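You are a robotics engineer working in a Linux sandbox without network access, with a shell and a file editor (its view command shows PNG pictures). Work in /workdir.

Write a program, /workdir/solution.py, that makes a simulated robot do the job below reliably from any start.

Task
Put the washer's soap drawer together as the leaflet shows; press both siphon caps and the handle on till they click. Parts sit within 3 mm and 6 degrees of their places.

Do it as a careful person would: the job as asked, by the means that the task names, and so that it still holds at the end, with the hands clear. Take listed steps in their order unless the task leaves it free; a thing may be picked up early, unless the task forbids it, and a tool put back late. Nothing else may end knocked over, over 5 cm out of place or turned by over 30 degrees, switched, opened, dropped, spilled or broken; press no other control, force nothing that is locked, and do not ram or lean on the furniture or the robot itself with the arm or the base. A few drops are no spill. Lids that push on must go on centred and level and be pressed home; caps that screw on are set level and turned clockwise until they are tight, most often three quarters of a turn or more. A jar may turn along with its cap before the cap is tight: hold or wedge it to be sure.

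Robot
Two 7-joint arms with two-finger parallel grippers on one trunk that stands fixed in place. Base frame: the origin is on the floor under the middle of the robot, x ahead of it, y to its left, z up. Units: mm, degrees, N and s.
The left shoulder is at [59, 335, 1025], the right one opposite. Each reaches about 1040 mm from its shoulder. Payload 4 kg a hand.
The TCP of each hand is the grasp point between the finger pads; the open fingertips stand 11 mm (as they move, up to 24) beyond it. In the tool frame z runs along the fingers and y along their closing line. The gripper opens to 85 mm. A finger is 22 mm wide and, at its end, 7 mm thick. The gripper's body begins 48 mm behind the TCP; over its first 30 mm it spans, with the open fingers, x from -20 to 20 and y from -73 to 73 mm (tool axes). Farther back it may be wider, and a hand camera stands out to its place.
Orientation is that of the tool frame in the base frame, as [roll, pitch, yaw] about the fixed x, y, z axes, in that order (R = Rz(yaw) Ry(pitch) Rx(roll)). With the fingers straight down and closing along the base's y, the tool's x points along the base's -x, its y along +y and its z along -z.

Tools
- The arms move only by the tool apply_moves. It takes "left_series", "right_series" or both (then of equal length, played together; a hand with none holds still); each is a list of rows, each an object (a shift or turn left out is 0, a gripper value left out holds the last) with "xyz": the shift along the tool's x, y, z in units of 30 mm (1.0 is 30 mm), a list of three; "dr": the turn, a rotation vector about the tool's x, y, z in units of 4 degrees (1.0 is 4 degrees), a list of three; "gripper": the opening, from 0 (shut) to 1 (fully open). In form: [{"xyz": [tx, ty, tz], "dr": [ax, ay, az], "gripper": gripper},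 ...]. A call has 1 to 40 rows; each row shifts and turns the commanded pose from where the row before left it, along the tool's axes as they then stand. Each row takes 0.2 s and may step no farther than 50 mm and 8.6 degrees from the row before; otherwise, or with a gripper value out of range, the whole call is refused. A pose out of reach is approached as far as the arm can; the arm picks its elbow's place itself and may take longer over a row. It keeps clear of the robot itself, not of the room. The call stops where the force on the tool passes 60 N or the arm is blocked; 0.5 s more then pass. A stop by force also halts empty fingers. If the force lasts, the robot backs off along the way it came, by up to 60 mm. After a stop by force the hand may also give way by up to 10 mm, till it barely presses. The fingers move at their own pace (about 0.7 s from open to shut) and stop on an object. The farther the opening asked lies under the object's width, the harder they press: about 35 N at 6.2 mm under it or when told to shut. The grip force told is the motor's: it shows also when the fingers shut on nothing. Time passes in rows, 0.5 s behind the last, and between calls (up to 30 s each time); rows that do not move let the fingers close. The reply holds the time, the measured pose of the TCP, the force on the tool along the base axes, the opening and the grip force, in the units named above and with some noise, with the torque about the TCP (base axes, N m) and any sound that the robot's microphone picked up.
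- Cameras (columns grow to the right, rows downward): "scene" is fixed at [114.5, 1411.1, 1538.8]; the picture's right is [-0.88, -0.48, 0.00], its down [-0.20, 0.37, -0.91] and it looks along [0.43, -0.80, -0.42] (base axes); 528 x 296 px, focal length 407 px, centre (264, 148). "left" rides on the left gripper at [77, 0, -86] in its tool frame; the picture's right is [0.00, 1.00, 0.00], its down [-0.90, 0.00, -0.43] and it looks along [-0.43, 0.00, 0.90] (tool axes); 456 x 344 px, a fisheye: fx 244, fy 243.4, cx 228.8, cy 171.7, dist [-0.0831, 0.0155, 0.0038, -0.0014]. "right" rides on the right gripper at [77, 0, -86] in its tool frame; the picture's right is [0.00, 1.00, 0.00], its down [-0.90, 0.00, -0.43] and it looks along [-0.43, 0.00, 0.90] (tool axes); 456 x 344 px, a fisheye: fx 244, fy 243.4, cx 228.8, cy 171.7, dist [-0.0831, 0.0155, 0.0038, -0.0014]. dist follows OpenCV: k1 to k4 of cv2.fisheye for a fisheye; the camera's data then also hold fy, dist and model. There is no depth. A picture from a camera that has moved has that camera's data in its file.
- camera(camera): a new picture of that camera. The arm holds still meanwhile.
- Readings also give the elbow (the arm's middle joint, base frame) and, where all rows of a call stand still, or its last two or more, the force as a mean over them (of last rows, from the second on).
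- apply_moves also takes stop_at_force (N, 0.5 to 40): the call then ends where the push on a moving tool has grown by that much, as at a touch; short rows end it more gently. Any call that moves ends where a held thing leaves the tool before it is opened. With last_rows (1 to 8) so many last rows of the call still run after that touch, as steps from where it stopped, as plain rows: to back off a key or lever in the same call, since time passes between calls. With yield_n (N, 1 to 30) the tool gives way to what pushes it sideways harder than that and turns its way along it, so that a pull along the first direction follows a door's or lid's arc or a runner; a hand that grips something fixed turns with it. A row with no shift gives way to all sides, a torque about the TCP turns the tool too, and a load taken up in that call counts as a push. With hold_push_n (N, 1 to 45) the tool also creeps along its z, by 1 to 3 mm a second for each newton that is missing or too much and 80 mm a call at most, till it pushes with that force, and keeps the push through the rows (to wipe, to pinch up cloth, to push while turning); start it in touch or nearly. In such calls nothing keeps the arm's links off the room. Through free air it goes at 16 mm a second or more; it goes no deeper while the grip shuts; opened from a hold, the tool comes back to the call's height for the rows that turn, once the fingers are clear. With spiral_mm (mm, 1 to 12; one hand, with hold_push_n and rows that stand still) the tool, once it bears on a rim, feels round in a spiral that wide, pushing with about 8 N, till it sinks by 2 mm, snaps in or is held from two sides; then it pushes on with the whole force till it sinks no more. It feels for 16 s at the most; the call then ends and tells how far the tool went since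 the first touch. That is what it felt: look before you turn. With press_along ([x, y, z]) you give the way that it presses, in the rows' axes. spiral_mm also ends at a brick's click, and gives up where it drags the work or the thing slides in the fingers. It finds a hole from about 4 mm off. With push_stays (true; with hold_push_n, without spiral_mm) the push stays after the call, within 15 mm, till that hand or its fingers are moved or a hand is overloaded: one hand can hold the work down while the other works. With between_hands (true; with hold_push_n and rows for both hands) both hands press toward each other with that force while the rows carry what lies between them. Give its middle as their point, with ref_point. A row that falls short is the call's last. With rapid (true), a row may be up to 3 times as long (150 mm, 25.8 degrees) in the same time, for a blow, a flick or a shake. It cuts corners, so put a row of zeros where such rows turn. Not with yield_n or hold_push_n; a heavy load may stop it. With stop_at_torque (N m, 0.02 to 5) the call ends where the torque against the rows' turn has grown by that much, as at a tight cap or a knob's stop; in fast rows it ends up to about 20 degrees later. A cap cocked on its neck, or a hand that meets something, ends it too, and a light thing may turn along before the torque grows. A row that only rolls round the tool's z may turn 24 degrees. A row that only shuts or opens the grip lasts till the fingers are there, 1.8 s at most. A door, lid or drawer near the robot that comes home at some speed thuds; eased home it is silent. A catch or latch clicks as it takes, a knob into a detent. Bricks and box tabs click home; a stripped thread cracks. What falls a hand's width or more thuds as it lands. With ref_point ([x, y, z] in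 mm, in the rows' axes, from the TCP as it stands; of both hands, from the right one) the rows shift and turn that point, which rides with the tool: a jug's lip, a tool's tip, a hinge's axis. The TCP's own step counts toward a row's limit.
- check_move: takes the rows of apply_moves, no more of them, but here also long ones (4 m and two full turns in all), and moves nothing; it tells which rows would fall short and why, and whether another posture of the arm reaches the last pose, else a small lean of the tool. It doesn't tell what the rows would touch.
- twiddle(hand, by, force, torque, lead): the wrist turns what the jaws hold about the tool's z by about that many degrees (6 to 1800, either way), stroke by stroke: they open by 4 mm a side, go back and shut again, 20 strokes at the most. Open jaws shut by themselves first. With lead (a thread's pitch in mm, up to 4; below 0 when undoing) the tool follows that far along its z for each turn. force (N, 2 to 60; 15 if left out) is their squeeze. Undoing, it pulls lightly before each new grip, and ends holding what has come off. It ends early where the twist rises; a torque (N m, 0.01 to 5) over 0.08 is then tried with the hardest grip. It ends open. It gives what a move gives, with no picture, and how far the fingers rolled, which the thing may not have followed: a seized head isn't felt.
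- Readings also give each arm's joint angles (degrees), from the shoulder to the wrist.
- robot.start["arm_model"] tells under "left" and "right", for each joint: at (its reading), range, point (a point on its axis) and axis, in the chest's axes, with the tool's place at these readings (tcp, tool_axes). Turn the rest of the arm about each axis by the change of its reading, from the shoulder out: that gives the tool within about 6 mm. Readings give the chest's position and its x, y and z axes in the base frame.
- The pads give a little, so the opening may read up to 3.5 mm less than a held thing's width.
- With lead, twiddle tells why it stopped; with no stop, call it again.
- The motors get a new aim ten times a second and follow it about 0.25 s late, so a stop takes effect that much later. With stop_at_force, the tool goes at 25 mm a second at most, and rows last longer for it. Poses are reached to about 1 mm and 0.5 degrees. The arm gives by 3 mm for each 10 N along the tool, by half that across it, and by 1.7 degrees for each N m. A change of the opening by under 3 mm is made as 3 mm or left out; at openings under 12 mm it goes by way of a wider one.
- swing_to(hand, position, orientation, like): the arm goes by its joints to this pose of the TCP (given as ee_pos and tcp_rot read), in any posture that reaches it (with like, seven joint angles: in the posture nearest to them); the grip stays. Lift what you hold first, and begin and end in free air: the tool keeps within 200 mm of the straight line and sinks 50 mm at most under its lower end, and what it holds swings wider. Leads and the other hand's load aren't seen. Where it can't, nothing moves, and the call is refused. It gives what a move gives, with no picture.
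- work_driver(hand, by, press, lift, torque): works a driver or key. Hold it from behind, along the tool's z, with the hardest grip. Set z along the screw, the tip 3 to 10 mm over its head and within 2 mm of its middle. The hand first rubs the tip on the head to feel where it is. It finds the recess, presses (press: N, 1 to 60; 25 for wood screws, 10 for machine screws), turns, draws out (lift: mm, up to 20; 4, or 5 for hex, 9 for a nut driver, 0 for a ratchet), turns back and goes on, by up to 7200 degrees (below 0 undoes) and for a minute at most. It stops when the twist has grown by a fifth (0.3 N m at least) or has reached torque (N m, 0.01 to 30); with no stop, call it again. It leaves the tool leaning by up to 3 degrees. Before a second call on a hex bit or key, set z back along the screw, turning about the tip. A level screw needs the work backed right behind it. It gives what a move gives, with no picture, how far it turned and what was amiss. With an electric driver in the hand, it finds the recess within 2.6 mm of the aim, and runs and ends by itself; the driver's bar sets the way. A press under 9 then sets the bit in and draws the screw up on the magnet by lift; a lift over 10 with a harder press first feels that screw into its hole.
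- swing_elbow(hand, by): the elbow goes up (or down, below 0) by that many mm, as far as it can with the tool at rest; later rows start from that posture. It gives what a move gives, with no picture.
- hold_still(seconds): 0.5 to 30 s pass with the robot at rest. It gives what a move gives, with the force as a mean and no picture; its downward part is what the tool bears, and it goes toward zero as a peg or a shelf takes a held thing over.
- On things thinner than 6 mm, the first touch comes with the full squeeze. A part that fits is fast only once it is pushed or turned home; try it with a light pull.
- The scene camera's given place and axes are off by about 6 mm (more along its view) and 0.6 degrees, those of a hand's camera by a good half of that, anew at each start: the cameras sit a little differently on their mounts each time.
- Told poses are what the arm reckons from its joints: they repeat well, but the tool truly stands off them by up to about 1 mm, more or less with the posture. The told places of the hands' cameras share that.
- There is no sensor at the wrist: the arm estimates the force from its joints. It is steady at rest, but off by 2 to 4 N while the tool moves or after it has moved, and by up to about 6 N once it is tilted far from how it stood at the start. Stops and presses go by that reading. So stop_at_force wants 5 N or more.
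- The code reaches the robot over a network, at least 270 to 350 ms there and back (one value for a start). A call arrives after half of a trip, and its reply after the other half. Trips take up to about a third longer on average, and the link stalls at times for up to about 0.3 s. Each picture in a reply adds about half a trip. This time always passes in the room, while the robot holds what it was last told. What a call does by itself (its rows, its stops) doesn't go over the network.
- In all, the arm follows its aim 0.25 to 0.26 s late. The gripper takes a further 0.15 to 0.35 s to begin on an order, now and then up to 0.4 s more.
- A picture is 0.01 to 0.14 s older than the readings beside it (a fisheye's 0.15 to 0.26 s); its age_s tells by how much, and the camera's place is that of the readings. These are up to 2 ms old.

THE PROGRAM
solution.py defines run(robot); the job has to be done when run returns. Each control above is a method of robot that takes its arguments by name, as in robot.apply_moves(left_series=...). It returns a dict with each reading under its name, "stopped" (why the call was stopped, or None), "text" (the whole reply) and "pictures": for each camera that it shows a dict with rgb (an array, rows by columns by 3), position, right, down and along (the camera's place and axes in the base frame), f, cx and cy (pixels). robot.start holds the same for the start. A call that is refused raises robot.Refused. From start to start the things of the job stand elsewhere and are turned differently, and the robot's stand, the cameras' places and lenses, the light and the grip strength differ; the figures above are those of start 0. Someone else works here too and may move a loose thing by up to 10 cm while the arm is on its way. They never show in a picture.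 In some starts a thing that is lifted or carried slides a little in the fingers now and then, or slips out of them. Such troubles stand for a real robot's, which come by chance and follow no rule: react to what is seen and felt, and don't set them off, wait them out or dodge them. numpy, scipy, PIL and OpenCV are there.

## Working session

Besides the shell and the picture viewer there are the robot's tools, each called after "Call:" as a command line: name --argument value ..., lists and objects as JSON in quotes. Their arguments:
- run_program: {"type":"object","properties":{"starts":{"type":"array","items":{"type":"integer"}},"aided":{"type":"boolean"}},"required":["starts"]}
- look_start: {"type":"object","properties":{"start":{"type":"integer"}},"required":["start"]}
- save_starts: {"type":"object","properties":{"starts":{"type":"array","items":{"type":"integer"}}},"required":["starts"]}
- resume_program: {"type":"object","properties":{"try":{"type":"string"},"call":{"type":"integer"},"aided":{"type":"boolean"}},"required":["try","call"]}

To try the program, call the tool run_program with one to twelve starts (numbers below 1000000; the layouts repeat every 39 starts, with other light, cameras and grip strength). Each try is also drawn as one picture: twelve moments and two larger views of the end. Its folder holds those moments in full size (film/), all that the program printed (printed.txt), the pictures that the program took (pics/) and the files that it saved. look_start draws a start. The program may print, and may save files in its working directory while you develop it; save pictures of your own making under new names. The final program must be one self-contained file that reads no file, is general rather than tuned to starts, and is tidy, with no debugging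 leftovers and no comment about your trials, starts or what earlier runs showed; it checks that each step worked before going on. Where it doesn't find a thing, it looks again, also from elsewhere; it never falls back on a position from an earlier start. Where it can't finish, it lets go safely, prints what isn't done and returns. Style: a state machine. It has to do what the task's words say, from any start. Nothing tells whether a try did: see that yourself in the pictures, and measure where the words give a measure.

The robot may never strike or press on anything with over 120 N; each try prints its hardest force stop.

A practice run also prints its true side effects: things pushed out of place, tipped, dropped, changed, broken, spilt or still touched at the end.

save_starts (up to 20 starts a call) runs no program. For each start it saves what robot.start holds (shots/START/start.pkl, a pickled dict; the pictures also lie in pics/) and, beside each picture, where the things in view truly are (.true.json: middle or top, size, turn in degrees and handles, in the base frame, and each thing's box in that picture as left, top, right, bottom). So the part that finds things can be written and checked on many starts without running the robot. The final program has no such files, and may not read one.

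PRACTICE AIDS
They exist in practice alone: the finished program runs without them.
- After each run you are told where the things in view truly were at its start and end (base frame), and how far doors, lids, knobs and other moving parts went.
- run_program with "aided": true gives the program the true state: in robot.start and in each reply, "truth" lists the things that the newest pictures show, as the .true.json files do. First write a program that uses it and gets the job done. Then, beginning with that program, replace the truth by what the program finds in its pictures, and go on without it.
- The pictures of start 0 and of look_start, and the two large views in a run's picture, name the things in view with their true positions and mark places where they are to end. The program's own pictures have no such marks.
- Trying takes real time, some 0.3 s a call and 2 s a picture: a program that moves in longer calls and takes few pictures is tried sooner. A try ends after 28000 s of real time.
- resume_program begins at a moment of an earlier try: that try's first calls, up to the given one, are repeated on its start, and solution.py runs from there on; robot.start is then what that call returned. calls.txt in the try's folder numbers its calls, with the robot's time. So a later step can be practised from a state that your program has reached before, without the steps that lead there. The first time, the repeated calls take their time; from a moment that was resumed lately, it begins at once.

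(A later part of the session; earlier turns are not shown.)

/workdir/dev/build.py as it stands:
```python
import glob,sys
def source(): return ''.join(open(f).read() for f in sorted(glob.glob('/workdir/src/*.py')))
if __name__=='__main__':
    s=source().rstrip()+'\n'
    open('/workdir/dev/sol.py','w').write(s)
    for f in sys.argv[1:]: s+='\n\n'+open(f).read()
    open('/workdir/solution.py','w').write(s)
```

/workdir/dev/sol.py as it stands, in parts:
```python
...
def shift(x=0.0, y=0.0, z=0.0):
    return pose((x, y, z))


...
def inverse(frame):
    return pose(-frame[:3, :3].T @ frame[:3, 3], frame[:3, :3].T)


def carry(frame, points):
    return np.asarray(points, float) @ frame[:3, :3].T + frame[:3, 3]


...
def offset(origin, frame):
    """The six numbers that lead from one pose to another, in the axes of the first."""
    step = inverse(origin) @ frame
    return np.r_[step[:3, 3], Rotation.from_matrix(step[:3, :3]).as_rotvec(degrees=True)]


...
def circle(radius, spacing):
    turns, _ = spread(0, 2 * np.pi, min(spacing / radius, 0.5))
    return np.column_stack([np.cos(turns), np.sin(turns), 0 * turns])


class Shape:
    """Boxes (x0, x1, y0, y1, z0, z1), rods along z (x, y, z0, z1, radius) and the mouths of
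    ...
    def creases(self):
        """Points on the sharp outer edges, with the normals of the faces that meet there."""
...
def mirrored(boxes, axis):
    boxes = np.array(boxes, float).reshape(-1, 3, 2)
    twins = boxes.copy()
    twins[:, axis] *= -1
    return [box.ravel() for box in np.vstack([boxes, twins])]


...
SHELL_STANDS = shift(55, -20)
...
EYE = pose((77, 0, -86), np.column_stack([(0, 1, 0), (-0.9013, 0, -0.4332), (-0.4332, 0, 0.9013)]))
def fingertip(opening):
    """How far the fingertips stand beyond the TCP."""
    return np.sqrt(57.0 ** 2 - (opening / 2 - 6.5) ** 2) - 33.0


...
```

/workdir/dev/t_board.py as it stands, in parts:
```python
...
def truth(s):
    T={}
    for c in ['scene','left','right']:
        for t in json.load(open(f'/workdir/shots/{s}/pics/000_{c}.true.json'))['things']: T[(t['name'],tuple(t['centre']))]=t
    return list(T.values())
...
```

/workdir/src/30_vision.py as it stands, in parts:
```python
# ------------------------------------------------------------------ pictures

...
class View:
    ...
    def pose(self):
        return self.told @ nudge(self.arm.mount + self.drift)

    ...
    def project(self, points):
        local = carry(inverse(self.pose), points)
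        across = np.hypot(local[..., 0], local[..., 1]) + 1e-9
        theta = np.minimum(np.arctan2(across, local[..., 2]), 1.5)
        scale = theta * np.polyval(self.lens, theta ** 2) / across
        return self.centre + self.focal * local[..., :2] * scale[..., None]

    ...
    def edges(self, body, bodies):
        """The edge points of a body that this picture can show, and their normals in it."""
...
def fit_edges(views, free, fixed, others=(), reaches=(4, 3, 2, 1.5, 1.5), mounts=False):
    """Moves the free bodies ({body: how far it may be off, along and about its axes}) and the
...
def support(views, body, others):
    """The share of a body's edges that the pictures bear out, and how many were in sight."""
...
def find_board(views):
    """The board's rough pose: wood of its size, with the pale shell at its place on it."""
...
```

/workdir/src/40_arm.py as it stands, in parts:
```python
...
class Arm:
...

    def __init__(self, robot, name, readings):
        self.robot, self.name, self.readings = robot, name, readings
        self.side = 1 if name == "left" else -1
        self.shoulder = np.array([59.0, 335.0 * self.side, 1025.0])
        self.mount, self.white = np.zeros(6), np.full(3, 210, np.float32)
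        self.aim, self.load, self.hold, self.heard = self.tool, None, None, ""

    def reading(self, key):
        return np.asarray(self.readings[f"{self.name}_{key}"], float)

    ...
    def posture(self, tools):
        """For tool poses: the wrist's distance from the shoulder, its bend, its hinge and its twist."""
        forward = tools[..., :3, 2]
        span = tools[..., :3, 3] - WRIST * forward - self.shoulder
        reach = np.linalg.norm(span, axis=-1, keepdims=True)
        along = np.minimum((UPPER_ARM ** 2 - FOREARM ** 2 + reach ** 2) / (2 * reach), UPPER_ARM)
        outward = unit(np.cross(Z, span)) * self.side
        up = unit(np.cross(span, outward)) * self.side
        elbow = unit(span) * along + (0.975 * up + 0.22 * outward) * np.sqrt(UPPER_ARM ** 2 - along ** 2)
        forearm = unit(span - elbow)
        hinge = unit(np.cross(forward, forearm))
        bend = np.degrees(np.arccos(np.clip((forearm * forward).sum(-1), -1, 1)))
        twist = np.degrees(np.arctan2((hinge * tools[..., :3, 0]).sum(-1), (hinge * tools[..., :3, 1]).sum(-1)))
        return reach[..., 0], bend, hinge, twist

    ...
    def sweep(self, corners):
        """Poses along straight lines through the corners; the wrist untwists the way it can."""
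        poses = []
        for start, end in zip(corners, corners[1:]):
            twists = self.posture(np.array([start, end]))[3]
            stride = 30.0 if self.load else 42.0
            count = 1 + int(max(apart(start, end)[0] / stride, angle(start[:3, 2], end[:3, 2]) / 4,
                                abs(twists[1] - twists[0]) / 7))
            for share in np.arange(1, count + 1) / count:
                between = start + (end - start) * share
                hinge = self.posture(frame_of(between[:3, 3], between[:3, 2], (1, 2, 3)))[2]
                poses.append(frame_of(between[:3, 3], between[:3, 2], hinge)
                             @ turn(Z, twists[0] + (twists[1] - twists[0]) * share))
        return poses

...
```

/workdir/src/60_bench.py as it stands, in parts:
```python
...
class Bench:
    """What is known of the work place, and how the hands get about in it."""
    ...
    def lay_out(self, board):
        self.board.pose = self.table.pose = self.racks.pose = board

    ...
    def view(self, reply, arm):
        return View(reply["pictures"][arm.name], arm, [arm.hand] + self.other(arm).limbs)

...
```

```bash
cd /workdir; python3 - <<'E'
p='/workdir/src/40_arm.py'; s=open(p).read()
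s=s.replace('''        poses = []
        for start, end in zip(corners, corners[1:]):
            twists = self.posture(np.array([start, end]))[3]
''','''        poses, all_twists = [], self.posture(np.array(corners))[3]
        all_twists[0] += 360 * np.round((self.side * self.reading("joint angles")[6] - all_twists[0]) / 360)
        for start, end, twists in zip(corners, corners[1:], zip(all_twists, all_twists[1:])):
''').replace("(0.975 * up + 0.22 * outward)","(0.988 * up + 0.155 * outward)")
open(p,'w').write(s)
E
cat > dev/offline.py <<'E'
import build,pickle,glob,json,time,sys,os
exec(build.source())
def truth(s):
    T={}
    for c in ['scene','left','right']:
        for t in json.load(open(f'/workdir/shots/{s}/pics/000_{c}.true.json'))['things']: T[(t['name'],tuple(t['centre']))]=t
    return list(T.values())
class Fake:
    def __init__(s,start): s.start=start
def load(d):
    recs=pickle.load(open(d+'/views.pkl','rb'))
    b=Bench(Fake(recs[0]['readings'])); V=[]
    for r in recs:
        b.readings.update(r['readings']); arm=b.arms[r['arm']=='right']
        V.append(b.view({'pictures':{r['arm']:r['pic']}},arm))
    return b,V
def draw(views,bodies,out,cols=3,s=1.4,imgs=None,others=()):
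    ims=[]
    for i,v in enumerate(views):
        a=cv2.resize((v.rgb if imgs is None else imgs[i]).astype(np.uint8),None,fx=s,fy=s,interpolation=cv2.INTER_CUBIC)
        for b in bodies:
            p,_=v.edges(b,list(bodies)+list(others))
            for u in v.project(carry(b.pose,p)): cv2.circle(a,tuple(int(x*16) for x in (u+.5)*s-.5),8,(255,0,255),-1,shift=4)
        ims.append(a)
    while len(ims)%cols: ims.append(ims[0]*0)
    cv2.imwrite(out,np.vstack([np.hstack(ims[i:i+cols]) for i in range(0,len(ims),cols)])[:,:,::-1])
DIRS={int(d.split('start')[1]):d for d in sorted(glob.glob('/workdir/runs/00[67]_*')) if len(pickle.load(open(d+'/views.pkl','rb')))>5}
np.set_printoptions(suppress=True,linewidth=200)
E
cat > dev/t_cal.py <<'E'
from offline import *
for s,d in sorted(DIRS.items()):
    b,V=load(d); c=[t for t in truth(s) if 'board' in t['name']][0]['centre']; T=shift(c[0],c[1],750)
    t=time.time(); B=find_board(V); b.lay_out(B); b.shell.pose=B@SHELL_STANDS
    fit_edges(V,{b.board:np.array([10,10,10,.01,.01,3])},[],[b.shell],reaches=(8,8,6,6,4,3),mounts=True); B1=b.board.pose
    b.shell.pose=B1@SHELL_STANDS
    fit_edges(V[2:],{b.board:np.array([3,3,3,.01,.01,1]),b.shell:np.array([3,3,3,.05,.05,1])},[],[],reaches=(4,3,2,2,1.5,1.5),mounts=True)
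    print(s,offset(T,B)[[0,1,2,5]].round(1),offset(T,B1)[[0,1,2,5]].round(1),offset(T,b.board.pose)[[0,1,2,5]].round(1),offset(T@SHELL_STANDS,b.shell.pose).round(1),[a.mount.round(1) for a in b.arms],np.round(support(V[2:],b.shell,[]),2),round(time.time()-t,1))
    if s==0: draw(V,[b.board,b.shell],'../tmp/a.png',4,1)
E
cd dev; python3 t_cal.py
```

```text
0 [4. 0. 0. 0.] [-0.4 -0.9  2.3  0.1] [ 0. -0.  2.  0.] [ 0.4 -0.4  1.5 -0.  -0.  -0. ] [array([-1.2,  3. , -0.7,  0. ,  0.2, -0.2]), array([ 1.7, -0.3, -1.5,  0. ,  0.1, -0.2])] [   0.77 8126.  ] 6.0
1 [ -4.  -2. -10.   0.] [-6.6 -0.4  2.1  0.1] [-7.2 -0.1  4.2 -0.2] [-6.5 -0.3  4.  -0.  -0.  -0. ] [array([ 0.4,  1.5, -6. ,  0.3,  0. ,  0.3]), array([-2.8,  2.2, -5.6, -0.4, -0.1,  0.1])] [   0.51 8142.  ] 4.7
2 [  4.  -2. -10.   0.] [ 1.1 -2.2  0.2 -0.3] [ 1.1 -2.3 -1.4 -0.3] [ 0.6 -1.2 -0.5 -0.1  0.  -0.3] [array([ 0.8, -1.4, -1.7, -0.2,  0.1,  0.2]), array([-0.9,  2.6, -6.3, -0.1,  0.1,  0.2])] [   0.77 7857.  ] 4.9
6 [  0.   0. -10.   0.] [ 0.4 -0.8  3.6  0. ] [ 0.6 -1.7  1.3  0.1] [ 0.6  0.5  2.3 -0.1 -0.   0.1] [array([ 1.7,  6.9, -1.8,  0.2,  0.3, -0.3]), array([ 2. ,  2.4, -3.9,  0.2,  0.1,  0.1])] [   0.77 7818.  ] 4.4
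10 [ 2. -2.  0.  0.] [-0.1 -1.5  1.6  0. ] [ 0.5 -1.8 -0.  -0.1] [ 0.4 -1.5  0.4 -0.1 -0.  -0.1] [array([-2.4, -1. ,  1.1,  0. ,  0. ,  0. ]), array([-0.9, -1.1,  4.4,  0.1,  0. ,  0.4])] [   0.76 8477.  ] 4.3
12 [  2.   2. -10.   0.] [-0.3  1.  -6.  -0.6] [ 1.6 -1.7 -6.3 -0.3] [ 1.5 -0.1 -5.2  0.   0.  -0.2] [array([ 2. , -0.5,  3.2,  0.3, -0.3,  0.6]), array([-1. , -1.1, -1.1, -0.1,  0.5, -0.3])] [   0.66 8274.  ] 4.8
13 [0. 4. 0. 0.] [-0.7 -0.4 -1.3 -0.1] [-0.8 -0.4 -1.  -0.2] [-0.9 -0.2 -0.4 -0.1  0.  -0.2] [array([ 0.8, -1. , -3. ,  0.4, -0.3,  0.3]), array([ 0.6,  1.1, -5.4,  0.6, -0.2, -0.1])] [   0.78 8064.  ] 4.3
17 [ -2.  -2. -10.   0.] [-1.9 -0.4 -1.   0.1] [-2.  -0.4 -0.6 -0.2] [-1.9 -0.3 -0.2  0.   0.  -0.2] [array([ 0. , -0.9, -0.6,  0.2,  0.3, -0. ]), array([  1.7,   0.5, -12.7,   0.1,  -0.2,  -0.1])] [   0.81 8094.  ] 4.2
22 [ 2. -2. 10.  0.] [ 1.5 -1.9  0.9 -0.5] [ 0.3 -1.2  2.6 -0.4] [ 0.4 -1.4  1.6 -0.   0.  -0.5] [array([ 0.3,  1. , 12.6,  0.1, -0.3, -0.1]), array([ 1.7, -3.4,  8.2,  0.1, -0.1,  0.3])] [   0.56 8732.  ] 4.2
25 [0. 2. 0. 0.] [-2.6  1.6  1.   0. ] [-1.2  0.6  0.5 -0.2] [-1.3  0.7  1.  -0.   0.  -0.2] [array([ 2.2,  1. ,  8.3,  0.1, -0.1,  0.6]), array([ 0.9,  1.5, -5.9,  0.6,  0.3, -0. ])] [   0.77 7965.  ] 4.2
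28 [ 0. -4.  0.  0.] [-2.3 -2.7  4.4  0.2] [-3.5 -1.2  7.5  0.1] [-2.4 -2.   5.3 -0.  -0.  -0.1] [array([ 2.4, -3.3,  0.3, -0.3,  0.3,  0. ]), array([-1.4,  2.5, -4.5,  0.3,  0. ,  0.4])] [   0.67 8016.  ] 4.3
```

View /workdir/tmp/a.png

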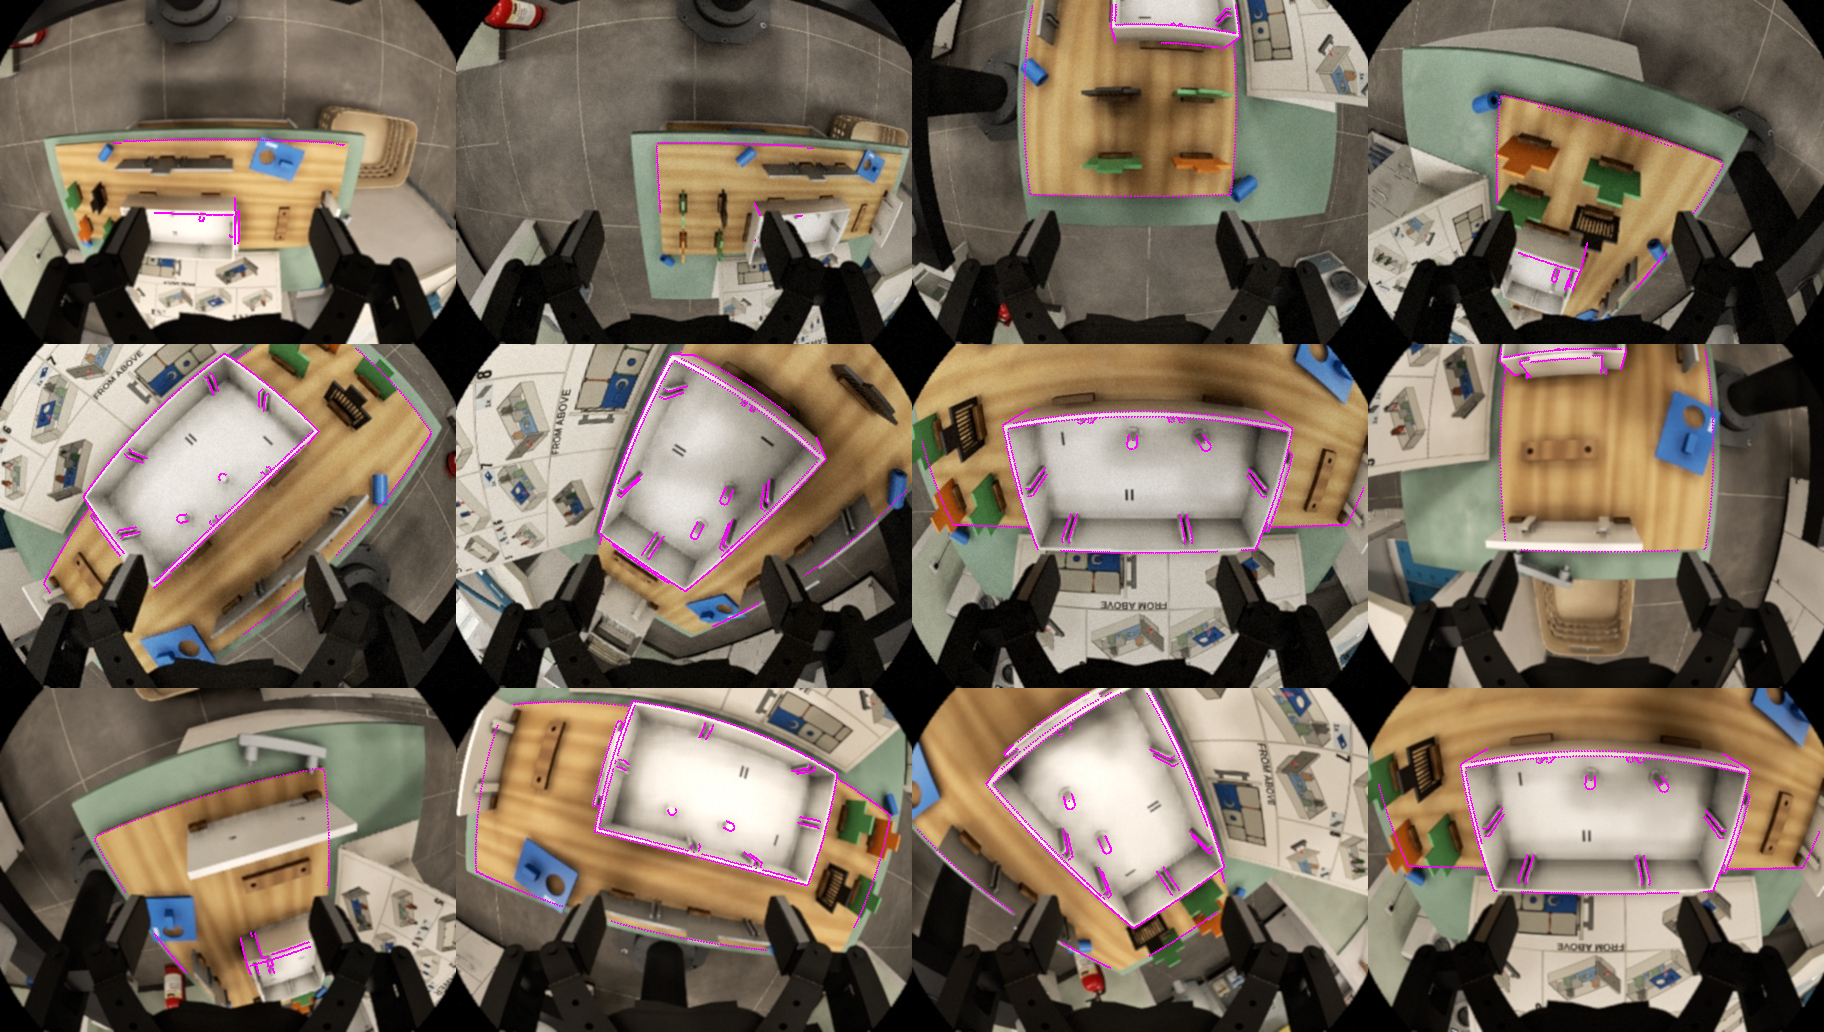

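```bash
cd /workdir/dev; cat > t_pads.py <<'E'
from offline import *
M={}; ims=[]
for s,d in sorted(DIRS.items()):
    b,V=load(d); c=[t for t in truth(s) if 'board' in t['name']][0]['centre']; T=shift(c[0],c[1],750)
    b.lay_out(T); b.shell.pose=T@SHELL_STANDS
    fit_edges(V[2:],{},[b.board,b.shell],[],reaches=(8,8,6,6,4,4,3,3,2,2,1.5,1.5),mounts=True)
    M[s]=[a.mount for a in b.arms]
    print(s,[a.mount.round(1) for a in b.arms],np.round(support(V[2:],b.shell,[]),2),np.abs([v.drift for v in V[2:]]).max(0).round(2),V[4].hands[0].shape.boxes[0].ravel().round(1))
    for v in (V[4],V[9]):
        v.drift[:]=0; S=5
        a=cv2.resize((255*(v.rgb/255)**.6).astype(np.uint8),None,fx=S,fy=S,interpolation=cv2.INTER_CUBIC)
        pads=Shape(mirrored([(-11,11,42.55,42.55+7.5,fingertip(85.1)-37.5,fingertip(85.1))],1),spacing=2)
        for u in v.project(carry(v.hands[0].pose,pads.creases[0])): cv2.circle(a,tuple(int(x*16) for x in (u+.5)*S-.5),16,(255,0,255),-1,shift=4)
        ims.append(np.hstack([a[200*S:300*S,85*S:160*S],a[200*S:300*S,295*S:370*S]]))
pickle.dump(M,open('mounts.pkl','wb'))
cv2.imwrite('../tmp/a.png',np.vstack([np.hstack(ims[i:i+2]) for i in (0,4,14)])[:,:,::-1])
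E
python3 t_pads.py
```

```text
0 [array([-1.1,  1.6, -0.2, -0.2,  0.2, -0.3]), array([ 1.7, -0.7, -0. , -0. ,  0.2, -0.2])] [   0.78 8173.  ] [0.69 1.25 1.58 0.15 0.22 0.13] [-11.   11.   42.5  50.  -26.3  11.2]
1 [array([-2.6, -1.3, -5.1,  0.1,  0.1, -0.5]), array([-1.4,  2.6,  0.8, -0.3,  0.2,  0.1])] [   0.78 8119.  ] [1.19 3.18 3.2  0.32 0.17 0.11] [-11.   11.   42.5  50.  -26.3  11.2]
2 [array([ 0.8, -1. , -2.6, -0.2,  0.1, -0.1]), array([-1. ,  2.5, -4.9, -0. ,  0.2, -0. ])] [   0.78 7890.  ] [1.34 2.01 4.17 0.37 0.28 0.15] [-11.   11.   42.5  50.  -26.3  11.2]
6 [array([ 1.7,  5.9, -0.2,  0.2,  0.2, -0.2]), array([ 2.6,  0.1, -1.6,  0. , -0. ,  0.2])] [   0.73 7976.  ] [1.   1.5  3.08 0.24 0.27 0.08] [-11.   11.   42.5  50.  -26.3  11.2]
10 [array([-2.1, -0.8,  0.8,  0. ,  0.1, -0.1]), array([-0. , -0.3,  3.4, -0.1,  0.2,  0.3])] [   0.8 8429. ] [1.64 0.7  0.96 0.21 0.18 0.08] [-11.   11.   42.5  50.  -26.3  11.2]
12 [array([ 1.2,  1.2, -2. ,  0.1, -0.2,  0.4]), array([-2.5,  3.4,  6.1, -0.2, -0. , -0.5])] [   0.73 8141.  ] [1.73 1.19 4.15 0.24 0.29 0.15] [-11.   11.   42.5  50.  -26.3  11.2]
13 [array([ 1.1, -1.3, -3.7,  0.2, -0.3,  0.1]), array([-0.3,  0.6, -6.3,  0.3, -0.1, -0.2])] [   0.81 8005.  ] [0.83 1.43 1.5  0.31 0.07 0.07] [-11.   11.   42.5  50.  -26.3  11.2]
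17 [array([ 0.6, -1.3, -0.9,  0.1,  0.4, -0.2]), array([  1. ,   0.9, -12. ,   0.1,  -0. ,  -0.2])] [   0.79 7999.  ] [1.35 1.93 1.92 0.58 0.24 0.12] [-11.   11.   42.5  50.  -26.3  11.2]
22 [array([ 0.4, -2.1,  0.9,  0.2,  0.2, -0.2]), array([ 1. , -3.6,  9.3,  0.1, -0.1, -0.1])] [   0.81 8841.  ] [1.24 1.39 2.02 0.22 0.25 0.08] [-11.   11.   42.5  50.  -26.3  11.2]
25 [array([ 2.5,  0.1,  9. , -0. , -0.1,  0.4]), array([ 0.9,  1.1, -7. ,  0.1,  0.4, -0.2])] [   0.81 7920.  ] [0.77 1.19 1.45 0.45 0.2  0.08] [-11.   11.   42.5  50.  -26.3  11.2]
28 [array([ 2.3, -3.6,  0.4,  0. ,  0.5,  0. ]), array([-0.8,  0.1,  0.6,  0.2,  0.1,  0.3])] [   0.82 8095.  ] [0.83 1.75 1.99 0.37 0.25 0.08] [-11.   11.   42.5  50.  -26.3  11.2]
```

View /workdir/tmp/a.png

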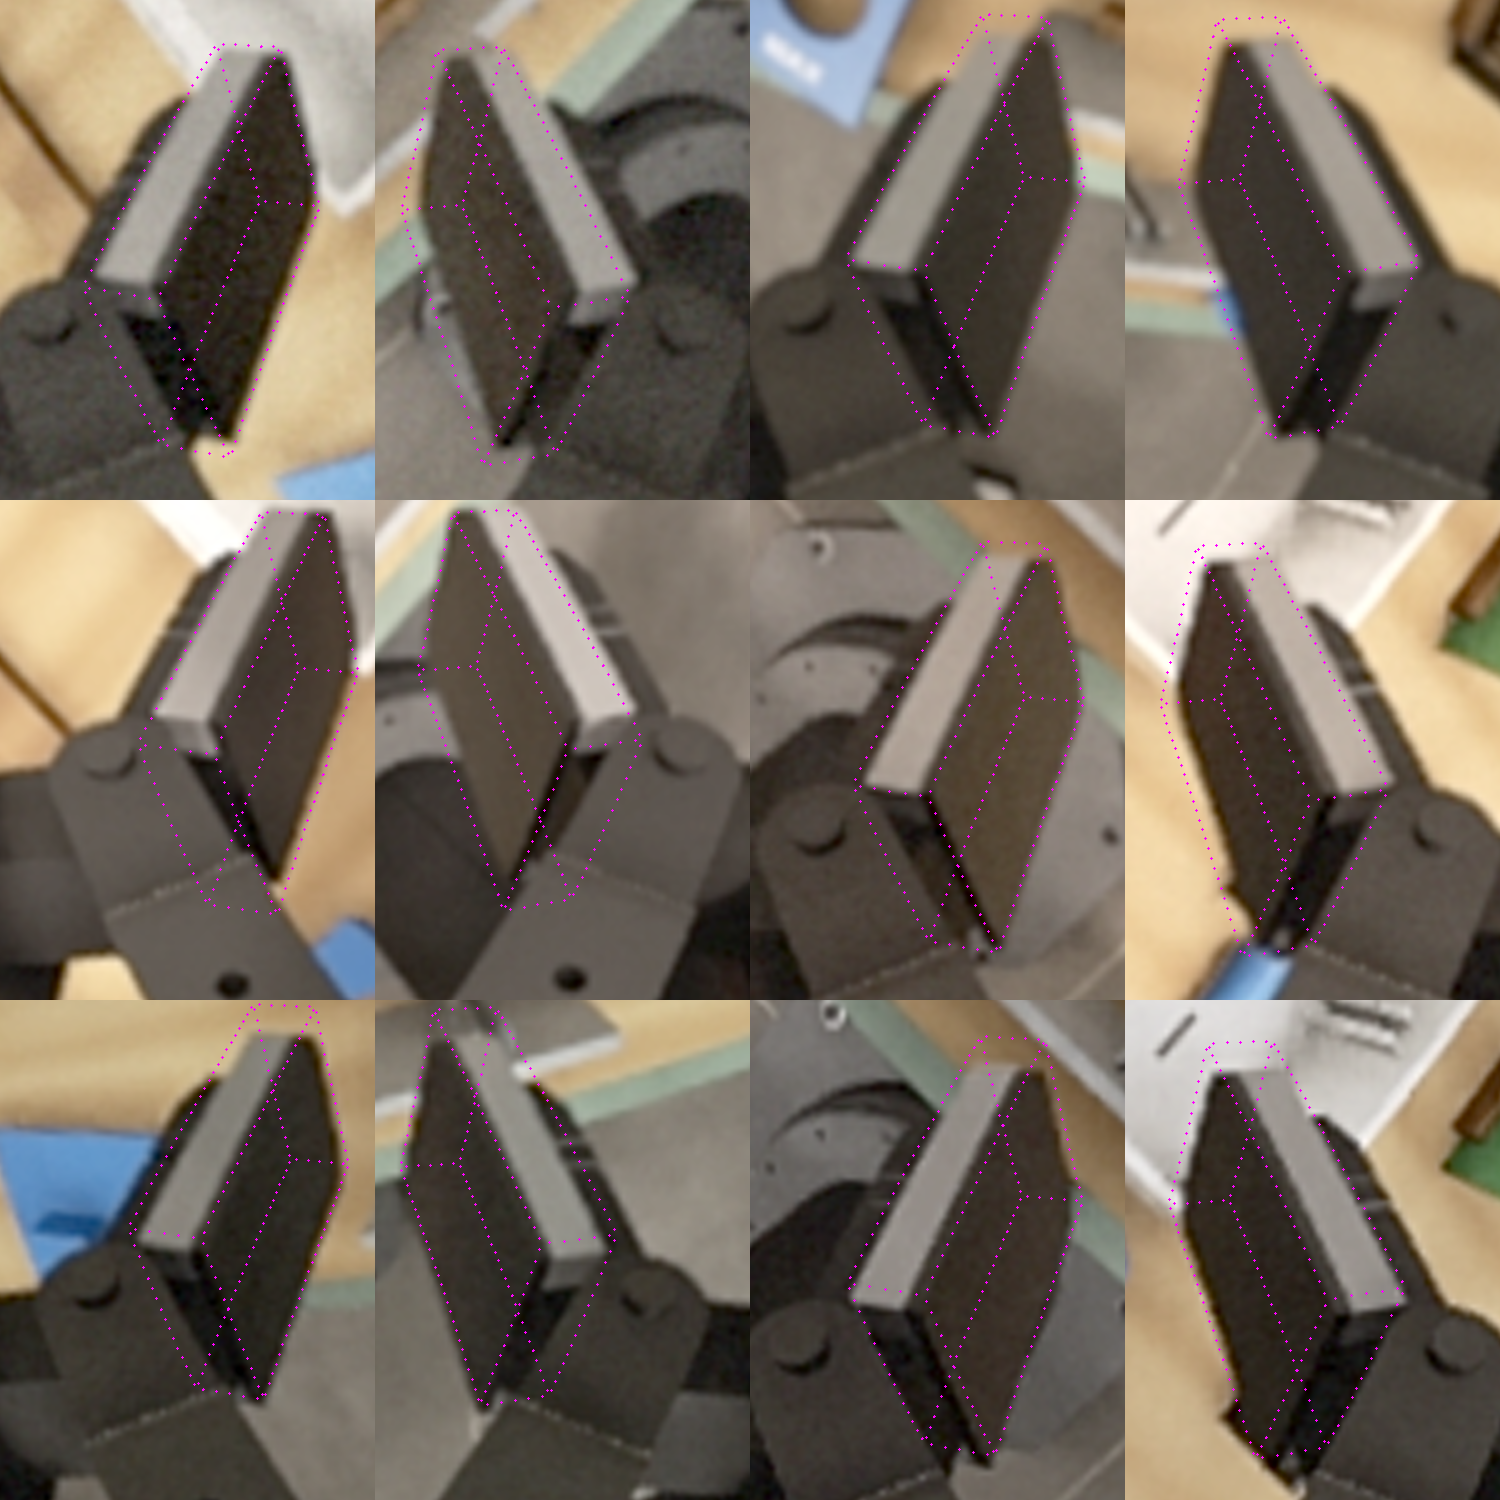

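```bash
cd /workdir/dev; cat > t_pads2.py <<'E'
from offline import *
M=pickle.load(open('mounts.pkl','rb'))
for s,d in sorted(DIRS.items())[:4]:
    b,V=load(d); c=[t for t in truth(s) if 'board' in t['name']][0]['centre']; T=shift(c[0],c[1],750)
    b.lay_out(T); b.shell.pose=T@SHELL_STANDS
    for a,m in zip(b.arms,M[s]): a.mount=m
    W=[V[i] for i in (4,5,6,9,10,11)]
    fit_edges(W,{},[b.shell],[],reaches=(4,4,3,3,2,2,1.5,1.5),mounts=True)
    print(s,[a.mount.round(1) for a in b.arms],V[4].focal,V[4].lens,V[9].focal)
    for v in W: print('   ',v.drift.round(2),np.round(support([v],b.shell,[]),2), offset(v.hands[0].pose@EYE,v.told).round(2))
    U=[V[i] for i in (2,3,7,8)]
    fit_edges(U,{},[b.board,b.shell],[],reaches=(4,4,3,3,2,2,1.5,1.5))
    for v in U: print('  e',v.drift.round(2))
E
python3 t_pads2.py
```

```text
0 [array([-0.6,  2.4,  0.3, -0.1,  0.1, -0.4]), array([ 1. , -0.6, -0. , -0.1,  0.3, -0.1])] [244.  243.4] [-0.0014  0.0038  0.0155 -0.0831  1.    ] [244.  243.4]
    [-0.49  0.59 -0.38 -0.12 -0.07 -0.04] [  0.6 988. ] [ 0.75 -0.56 -1.29  0.3  -0.02  0.13]
    [ 0.09  0.01  0.18 -0.01  0.02  0.05] [   0.83 1219.  ] [ 0.    0.52 -1.08  0.34 -0.05 -0.04]
    [ 0.43 -0.62  0.21  0.12  0.07 -0.02] [   0.79 1200.  ] [-0.97  0.85 -1.14  0.05 -0.11  0.1 ]
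    [ 0.07  0.55  0.51 -0.12 -0.1  -0.  ] [  0.85 885.  ] [0.74 0.1  0.27 0.29 0.06 0.13]
    [-0.38  0.16  0.15 -0.02 -0.02 -0.04] [   0.83 1066.  ] [0.28 0.52 0.91 0.14 0.   0.17]
    [ 0.29 -0.65 -0.66  0.13  0.13  0.01] [   0.79 1208.  ] [-1.25  0.14  0.63  0.09 -0.02 -0.  ]
  e [ 0.26 -0.59 -0.35  0.07 -0.16 -0.03]
  e [ 0.3  -0.34 -0.44  0.07  0.01  0.01]
  e [ 0.11 -0.29  0.41 -0.11  0.18  0.14]
  e [-0.1  -0.2  -0.43  0.01 -0.01 -0.11]
1 [array([-2.4, -0.3, -4.6,  0.2,  0.2, -0.4]), array([-2.3,  4.2, -0.2, -0.2,  0.2,  0.1])] [244.  243.4] [-0.0014  0.0038  0.0155 -0.0831  1.    ] [244.  243.4]
    [-0.2  -0.5  -0.66  0.16 -0.05 -0.02] [  0.84 843.  ] [ 0.1   1.41 -0.99  0.19 -0.09  0.01]
    [-0.6  -0.16  0.29 -0.03 -0.05 -0.13] [   0.82 1137.  ] [ 0.38  1.49 -0.75  0.18  0.02 -0.01]
    [ 0.74  0.78  0.37 -0.15  0.11  0.15] [   0.83 1180.  ] [ 0.12  0.21 -1.59  0.13  0.05 -0.01]
    [ 0.08 -0.67 -0.18  0.02 -0.03 -0.01] [   0.85 1031.  ] [-0.5   0.78  0.48  0.13  0.03 -0.01]
    [ 0.13 -0.12 -0.16  0.03  0.03  0.03] [   0.82 1214.  ] [-0.98  0.75  0.25  0.2   0.01 -0.01]
    [-0.27  0.78  0.22 -0.03  0.02 -0.06] [   0.76 1193.  ] [-0.32 -0.73 -0.04  0.15 -0.02 -0.03]
  e [ 1.62  0.01 -0.23 -0.08  0.24  0.19]
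  e [-0.29 -0.52 -0.88  0.05 -0.08 -0.01]
  e [-0.97 -0.1   0.13 -0.17 -0.07 -0.03]
  e [-0.13 -0.81 -1.01 -0.01 -0.01 -0.06]
2 [array([ 0.4, -0.3, -2.3, -0. ,  0.2, -0. ]), array([-0. ,  3.7, -6.8, -0.1,  0. , -0.1])] [244.  243.4] [-0.0014  0.0038  0.0155 -0.0831  1.    ] [244.  243.4]
    [-0.14  0.3   0.34 -0.07 -0.09  0.03] [  0.79 742.  ] [-0.13 -1.16 -1.45  0.1   0.06  0.08]
    [-0.07  0.62 -0.14 -0.02  0.16 -0.03] [   0.82 1121.  ] [-1.34  0.1  -1.34  0.26  0.07  0.03]
    [ 0.2  -0.82 -0.39  0.08 -0.06 -0.01] [   0.81 1164.  ] [-0.16  1.89 -0.17  0.27 -0.14 -0.01]
    [-0.26 -0.05  0.17 -0.02 -0.14 -0.02] [  0.84 976.  ] [ 0.27 -0.84  0.32  0.11  0.06  0.02]
    [-0.37  0.39  0.13  0.   -0.08 -0.04] [   0.84 1090.  ] [ 0.57 -0.82  0.37  0.09 -0.03  0.09]
    [ 0.65 -0.35 -0.36  0.02  0.24  0.05] [   0.75 1179.  ] [ 0.16  0.93  0.78  0.22 -0.12 -0.03]
  e [-0.63 -0.07 -0.01 -0.09 -0.05 -0.05]
  e [ 0.43 -0.26 -0.84 -0.07  0.09  0.02]
  e [ 0.38  0.19  0.24 -0.29  0.19  0.04]
  e [-0.33 -0.25 -0.66  0.02 -0.13 -0.07]
6 [array([ 2.3,  6.7,  0.5,  0.3,  0.2, -0.2]), array([ 2.4,  1.1, -2.4, -0.1,  0.1,  0.3])] [244.  243.4] [-0.0014  0.0038  0.0155 -0.0831  1.    ] [244.  243.4]
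    [ 0.21  0.72  0.64 -0.16  0.1  -0.01] [  0.78 991.  ] [-0.91 -0.53 -1.08  0.21  0.03 -0.06]
    [ 0.66  0.34 -0.03 -0.08  0.05  0.08] [   0.83 1132.  ] [-1.2   0.88 -0.17  0.28  0.05 -0.11]
    [-0.81 -1.04 -0.68  0.24 -0.14 -0.05] [   0.68 1187.  ] [ 0.62  1.44 -0.85  0.17 -0.01 -0.03]
    [ 0.07  0.02 -0.01  0.04 -0.02 -0.04] [  0.68 878.  ] [-0.45 -0.82 -0.43  0.24  0.14  0.01]
    [ 0.05  0.26 -0.36 -0.03  0.04 -0.01] [   0.85 1123.  ] [ 0.04 -1.32 -0.21  0.23  0.08 -0.  ]
    [-0.05 -0.09  0.39  0.03 -0.    0.04] [   0.78 1181.  ] [ 0.97  0.16  0.31  0.14 -0.09 -0.11]
  e [-1.12  0.03  0.18 -0.05 -0.33 -0.14]
  e [ 0.34  0.06 -0.1  -0.03  0.06  0.06]
  e [-0.02 -0.08 -0.31 -0.17  0.02  0.07]
  e [-0.23 -0.52 -1.07 -0.04 -0.02 -0.01]
```

```bash
cd /workdir/dev; cat > t_pads3.py <<'E'
from offline import *
for s,d in sorted(DIRS.items())[:3]:
    b,V=load(d)
    for v in sorted(V,key=lambda v:v.arm.name):
        t=v.hands[0].pose; e=t@EYE
        print(s,v.arm.name,t[:3,3].round(),(inverse(t)@v.told)[:3,3].round(2),offset(e,v.told)[3:].round(2),'base',(v.told[:3,3]-e[:3,3]).round(2),Rotation.from_matrix(v.told[:3,:3]@e[:3,:3].T).as_rotvec(degrees=True).round(2))
recs=pickle.load(open(d+'/views.pkl','rb')); print({k:x for k,x in recs[4]['pic'].items() if k!='rgb'})
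E
python3 t_pads3.py
```

```text
0 left [ 420.  188. 1103.] [ 76.6  -1.1 -85.5] [ 0.03 -0.08  0.05] base [ 0.4 -1.1 -0.5] [-0.05  0.03 -0.07]
0 left [642. 376. 947.] [ 77.6   -0.15 -85.64] [ 0.25 -0.18 -0.02] base [ 0.15 -0.66 -0.23] [-0.25 -0.18 -0.03]
0 left [628. 437. 920.] [ 76.28   0.65 -85.58] [0.14 0.   0.21] base [ 0.47 -0.92 -0.22] [ 0.12 -0.16 -0.15]
0 left [608. 113. 936.] [ 76.79   0.74 -85.8 ] [0.29 0.06 0.13] base [ 0.03 -0.77 -0.2 ] [-0.01 -0.31 -0.1 ]
0 left [662. 120. 918.] [ 76.14   0.28 -85.41] [0.14 0.   0.17] base [-0.1  -1.04 -0.27] [ 0.1  -0.17 -0.07]
0 left [670.  73. 909.] [ 76.6   -1.25 -85.49] [ 0.09 -0.02 -0.  ] base [ 0.5  -1.25 -0.41] [-0.01  0.09 -0.01]
0 right [ 419. -189. 1086.] [ 77.05  -0.85 -87.34] [ 0.09 -0.14  0.06] base [-0.05 -0.85  1.33] [-0.1   0.09 -0.12]
0 right [ 642. -193.  947.] [ 76.11  -0.34 -87.18] [0.08 0.09 0.09] base [-0.35 -1.11  0.97] [ 0.08 -0.11 -0.07]
0 right [ 628. -253.  920.] [ 77.21   0.18 -87.49] [ 0.28 -0.15 -0.02] base [-0.27 -0.51  1.41] [-0.23 -0.19 -0.11]
0 right [586.  98. 928.] [ 78.06   0.75 -86.92] [ 0.3  -0.02  0.13] base [-0.16 -1.06  1.17] [-0.19 -0.22 -0.16]
0 right [662.  25. 917.] [ 77.    0.  -87.2] [ 0.34 -0.05 -0.04] base [-0.25 -0.42  1.09] [-0.25 -0.2  -0.11]
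0 right [669.  72. 908.] [ 76.73  -0.97 -87.4 ] [ 0.05 -0.11  0.1 ] base [-0.02 -0.96  1.43] [-0.02  0.05 -0.14]
1 left [ 454.   72. 1076.] [ 77.9  -0.1 -85.7] [ 0.17  0.   -0.04] base [-0.9 -0.1 -0.3] [-0.01  0.17  0.04]
1 left [642. 232. 938.] [ 76.9    0.8  -85.58] [ 0.21  0.02 -0.11] base [-0.8   0.01 -0.43] [-0.21 -0.01  0.11]
1 left [628. 293. 911.] [ 76.33  -0.73 -86.02] [ 0.15 -0.01  0.02] base [-0.88 -0.45  0.01] [ 0.15 -0.04  0.  ]
1 left [585. -57. 919.] [ 76.09  -0.5  -85.9 ] [ 0.13  0.03 -0.01] base [-0.89 -0.23 -0.5 ] [ 0.07 -0.12  0.02]
1 left [661. -24. 909.] [ 76.22  -0.98 -86.1 ] [ 0.2   0.01 -0.01] base [-1.24 -0.18 -0.09] [ 0.16 -0.09  0.08]
1 left [668. -71. 900.] [ 77.68  -0.32 -85.72] [ 0.15 -0.02 -0.03] base [-0.6  -0.32 -0.41] [-0.04  0.15  0.01]
1 right [ 448. -307. 1056.] [ 77.95   0.12 -87.26] [ 0.21 -0.01  0.03] base [-0.95  0.12  1.27] [ 0.01  0.21 -0.03]
1 right [ 642. -336.  937.] [ 77.06  -1.3  -87.18] [ 0.2   0.06 -0.08] base [-1.3  -0.19  1.17] [ 0.2  -0.04  0.09]
1 right [ 628. -397.  910.] [ 76.32   0.64 -87.08] [ 0.18  0.09 -0.04] base [-0.91  0.29  1.06] [-0.2   0.    0.05]
1 right [607. -74. 926.] [ 76.15   0.1  -87.5 ] [ 0.19 -0.09  0.01] base [-1.14  0.13  1.3 ] [ 0.03 -0.2  -0.04]
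1 right [ 662. -119.  907.] [ 75.98   0.38 -87.32] [ 0.18  0.02 -0.01] base [-1.11  0.22  1.28] [-0.16 -0.07 -0.05]
1 right [668. -72. 899.] [ 77.5    0.12 -87.52] [ 0.13  0.05 -0.01] base [-0.8   0.12  1.39] [0.04 0.13 0.04]
2 left [ 540.   61. 1068.] [ 75.65   0.58 -85.43] [ 0.28 -0.12  0.02] base [ 1.35  0.58 -0.57] [-0.1   0.28 -0.07]
2 left [634. 232. 956.] [ 76.4   -1.25 -86.  ] [0.24 0.05 0.06] base [ 1.25  0.59 -0.13] [-0.24  0.07 -0.04]
2 left [620. 293. 930.] [ 77.51   0.99 -85.58] [ 0.07 -0.05  0.06] base [ 1.13  0.17 -0.34] [ 0.08 -0.02 -0.07]
2 left [577. -57. 937.] [ 77.62   0.27 -85.35] [0.11 0.06 0.02] base [ 0.81  0.35 -0.32] [ 0.03 -0.12 -0.01]
2 left [652. -25. 927.] [ 77.58   0.57 -85.31] [ 0.09 -0.03  0.09] base [ 0.91 -0.01 -0.55] [ 0.09 -0.08 -0.05]
2 left [660. -72. 918.] [ 75.82   0.16 -85.7 ] [ 0.22 -0.12 -0.03] base [ 1.22  0.16 -0.05] [-0.12  0.22 -0.05]
2 right [ 460. -289. 1068.] [ 75.9   -0.35 -87.6 ] [ 0.23 -0.09  0.01] base [ 1.1  -0.35  1.6 ] [-0.08  0.23 -0.05]
2 right [ 634. -336.  957.] [ 76.79   0.6  -87.24] [ 0.15 -0.06 -0.04] base [ 0.6  -0.46  1.17] [0.15 0.07 0.03]
2 right [ 620. -396.  930.] [ 77.27  -1.23 -87.13] [0.24 0.03 0.02] base [ 1.14 -0.16  1.24] [-0.24 -0.03 -0.04]
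2 right [598. -26. 938.] [ 78.68  -0.13 -86.8 ] [0.1  0.06 0.08] base [ 1.04 -0.69  1.38] [-0.12 -0.03 -0.07]
2 right [ 653. -119.  928.] [ 77.49  -1.34 -87.25] [0.26 0.07 0.03] base [ 1.1  -0.27  1.51] [-0.26 -0.06 -0.07]
2 right [660. -71. 919.] [ 75.36  -0.16 -86.97] [ 0.27 -0.14 -0.01] base [ 1.4  -0.16  1.29] [-0.11  0.27 -0.07]
{'position': array([ 632.4,  -44.8, 1048.5]), 'right': array([-0.7189, -0.6869,  0.1067]), 'down': array([-0.6876,  0.7252,  0.0368]), 'along': array([-0.1026, -0.0469, -0.9937]), 'f': 244.0, 'cx': 228.8, 'cy': 171.7, 'fy': 243.4, 'dist': array([-0.0831,  0.0155,  0.0038, -0.0014]), 'model': 'fisheye', 'age_s': 0.175}
```

```bash
cd /workdir/dev; cat > t_pads4.py <<'E'
from offline import *
M=pickle.load(open('mounts.pkl','rb'))
for s,d in sorted(DIRS.items())[:7]:
  for mode in 'told','tcp':
    b,V=load(d); c=[t for t in truth(s) if 'board' in t['name']][0]['centre']; T=shift(c[0],c[1],750)
    b.lay_out(T); b.shell.pose=T@SHELL_STANDS
    for a,m in zip(b.arms,M[s]): a.mount=m
    W=[V[i] for i in (4,5,6,9,10,11)]
    if mode=='tcp':
        for v in V: v.told=v.hands[0].pose@EYE
    for k in range(3): fit_edges(W,{b.shell:np.array([3,3,.001,.001,.001,1])},[],[],reaches=(4,3,2,2,1.5,1.5),mounts=True)
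    D=np.array([v.drift for v in W])
    print(s,mode,[a.mount.round(1) for a in b.arms],offset(T@SHELL_STANDS,b.shell.pose)[[0,1,5]].round(2),np.sqrt((D**2).mean(0)).round(2),np.round(support(W,b.shell,[])[0],2))
E
python3 t_pads4.py
```

```text
0 told [array([-0.1,  2.4,  0.5, -0.1, -0. , -0.1]), array([ 1.3, -0.6,  0.3,  0. ,  0.1,  0.1])] [ 0.89 -0.45 -0.31] [0.25 0.14 0.31 0.05 0.05 0.03] 0.78
0 tcp [array([-0.5,  2.4,  0.8,  0.1,  0. , -0.1]), array([ 0.6, -0. , -0.9,  0.2,  0.3,  0.1])] [ 0.46  0.5  -0.12] [0.25 0.11 0.35 0.05 0.03 0.05] 0.78
1 told [array([-2.7, -0.1, -4.7,  0.1,  0.1, -0.3]), array([-1.7,  4.2, -0.5, -0.2,  0.1,  0.3])] [-1.2  -0.56 -0.22] [0.15 0.19 0.28 0.05 0.01 0.06] 0.82
1 tcp [array([-2.8,  0. , -4.3,  0.3,  0.1, -0.2]), array([-1.8,  5. , -1.5, -0.1,  0.1,  0.3])] [-0.42 -0.67 -0.29] [0.28 0.25 0.31 0.07 0.05 0.06] 0.82
2 told [array([ 0.9, -0.1, -1.9,  0. ,  0.1,  0.1]), array([-0.2,  3.5, -6.7, -0.1, -0. ,  0. ])] [ 0.98 -0.64 -0.15] [0.08 0.22 0.31 0.02 0.1  0.04] 0.81
2 tcp [array([ 0.6, -0.3, -1.7,  0.1,  0.1,  0. ]), array([-0.4,  4.3, -7.8,  0.2,  0. , -0. ])] [-0.17 -0.27 -0.05] [0.21 0.24 0.3  0.02 0.11 0.07] 0.81
6 told [array([ 2.3,  6.6,  0.6,  0.4,  0.2, -0.3]), array([ 1.9,  1. , -2.1, -0.1,  0.1,  0.1])] [0.93 0.26 0.15] [0.28 0.37 0.5  0.1  0.05 0.04] 0.77
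6 tcp [array([ 2.3,  6.2,  0.5,  0.6,  0.3, -0.3]), array([ 1.7,  1.6, -3.1,  0.2,  0.2,  0.1])] [ 0.07 -0.31  0.07] [0.22 0.29 0.52 0.08 0.06 0.02] 0.77
10 told [array([-1.5, -0.4,  1.3,  0.2,  0. ,  0. ]), array([ 0.4, -0.6,  3.5, -0.1,  0.1,  0.4])] [ 0.35 -0.79 -0.12] [0.26 0.18 0.17 0.02 0.05 0.02] 0.79
10 tcp [array([-1.6, -0.4,  1.7,  0.4, -0. , -0.1]), array([0.7, 0. , 2.7, 0.2, 0.1, 0.4])] [-0.03  0.28 -0.01] [0.08 0.1  0.12 0.02 0.03 0.04] 0.79
12 told [array([ 1.7,  2.2, -1.6,  0.3, -0.3,  0.6]), array([-2. ,  4.7,  8.6, -0.1, -0.2, -0.3])] [ 1.08  1.32 -0.28] [0.25 0.19 0.27 0.06 0.04 0.05] 0.82
12 tcp [array([ 1.6,  2.3, -1.4,  0.5, -0.2,  0.5]), array([-2.4,  5.6,  7.7,  0.2, -0.2, -0.4])] [ 0.3   0.86 -0.19] [0.16 0.2  0.26 0.05 0.04 0.05] 0.82
13 told [array([ 1.1, -0. , -3.3,  0.4, -0.4,  0.3]), array([-0.3,  1.5, -5.8,  0.4, -0.1, -0.1])] [-0.64  0.7  -0.16] [0.13 0.19 0.2  0.04 0.05 0.03] 0.81
13 tcp [array([ 1. ,  0.1, -2.9,  0.6, -0.4,  0.3]), array([-0.4,  2.3, -6.4,  0.5, -0.1, -0.1])] [-0.02  0.23 -0.18] [0.06 0.07 0.15 0.04 0.07 0.05] 0.82
```

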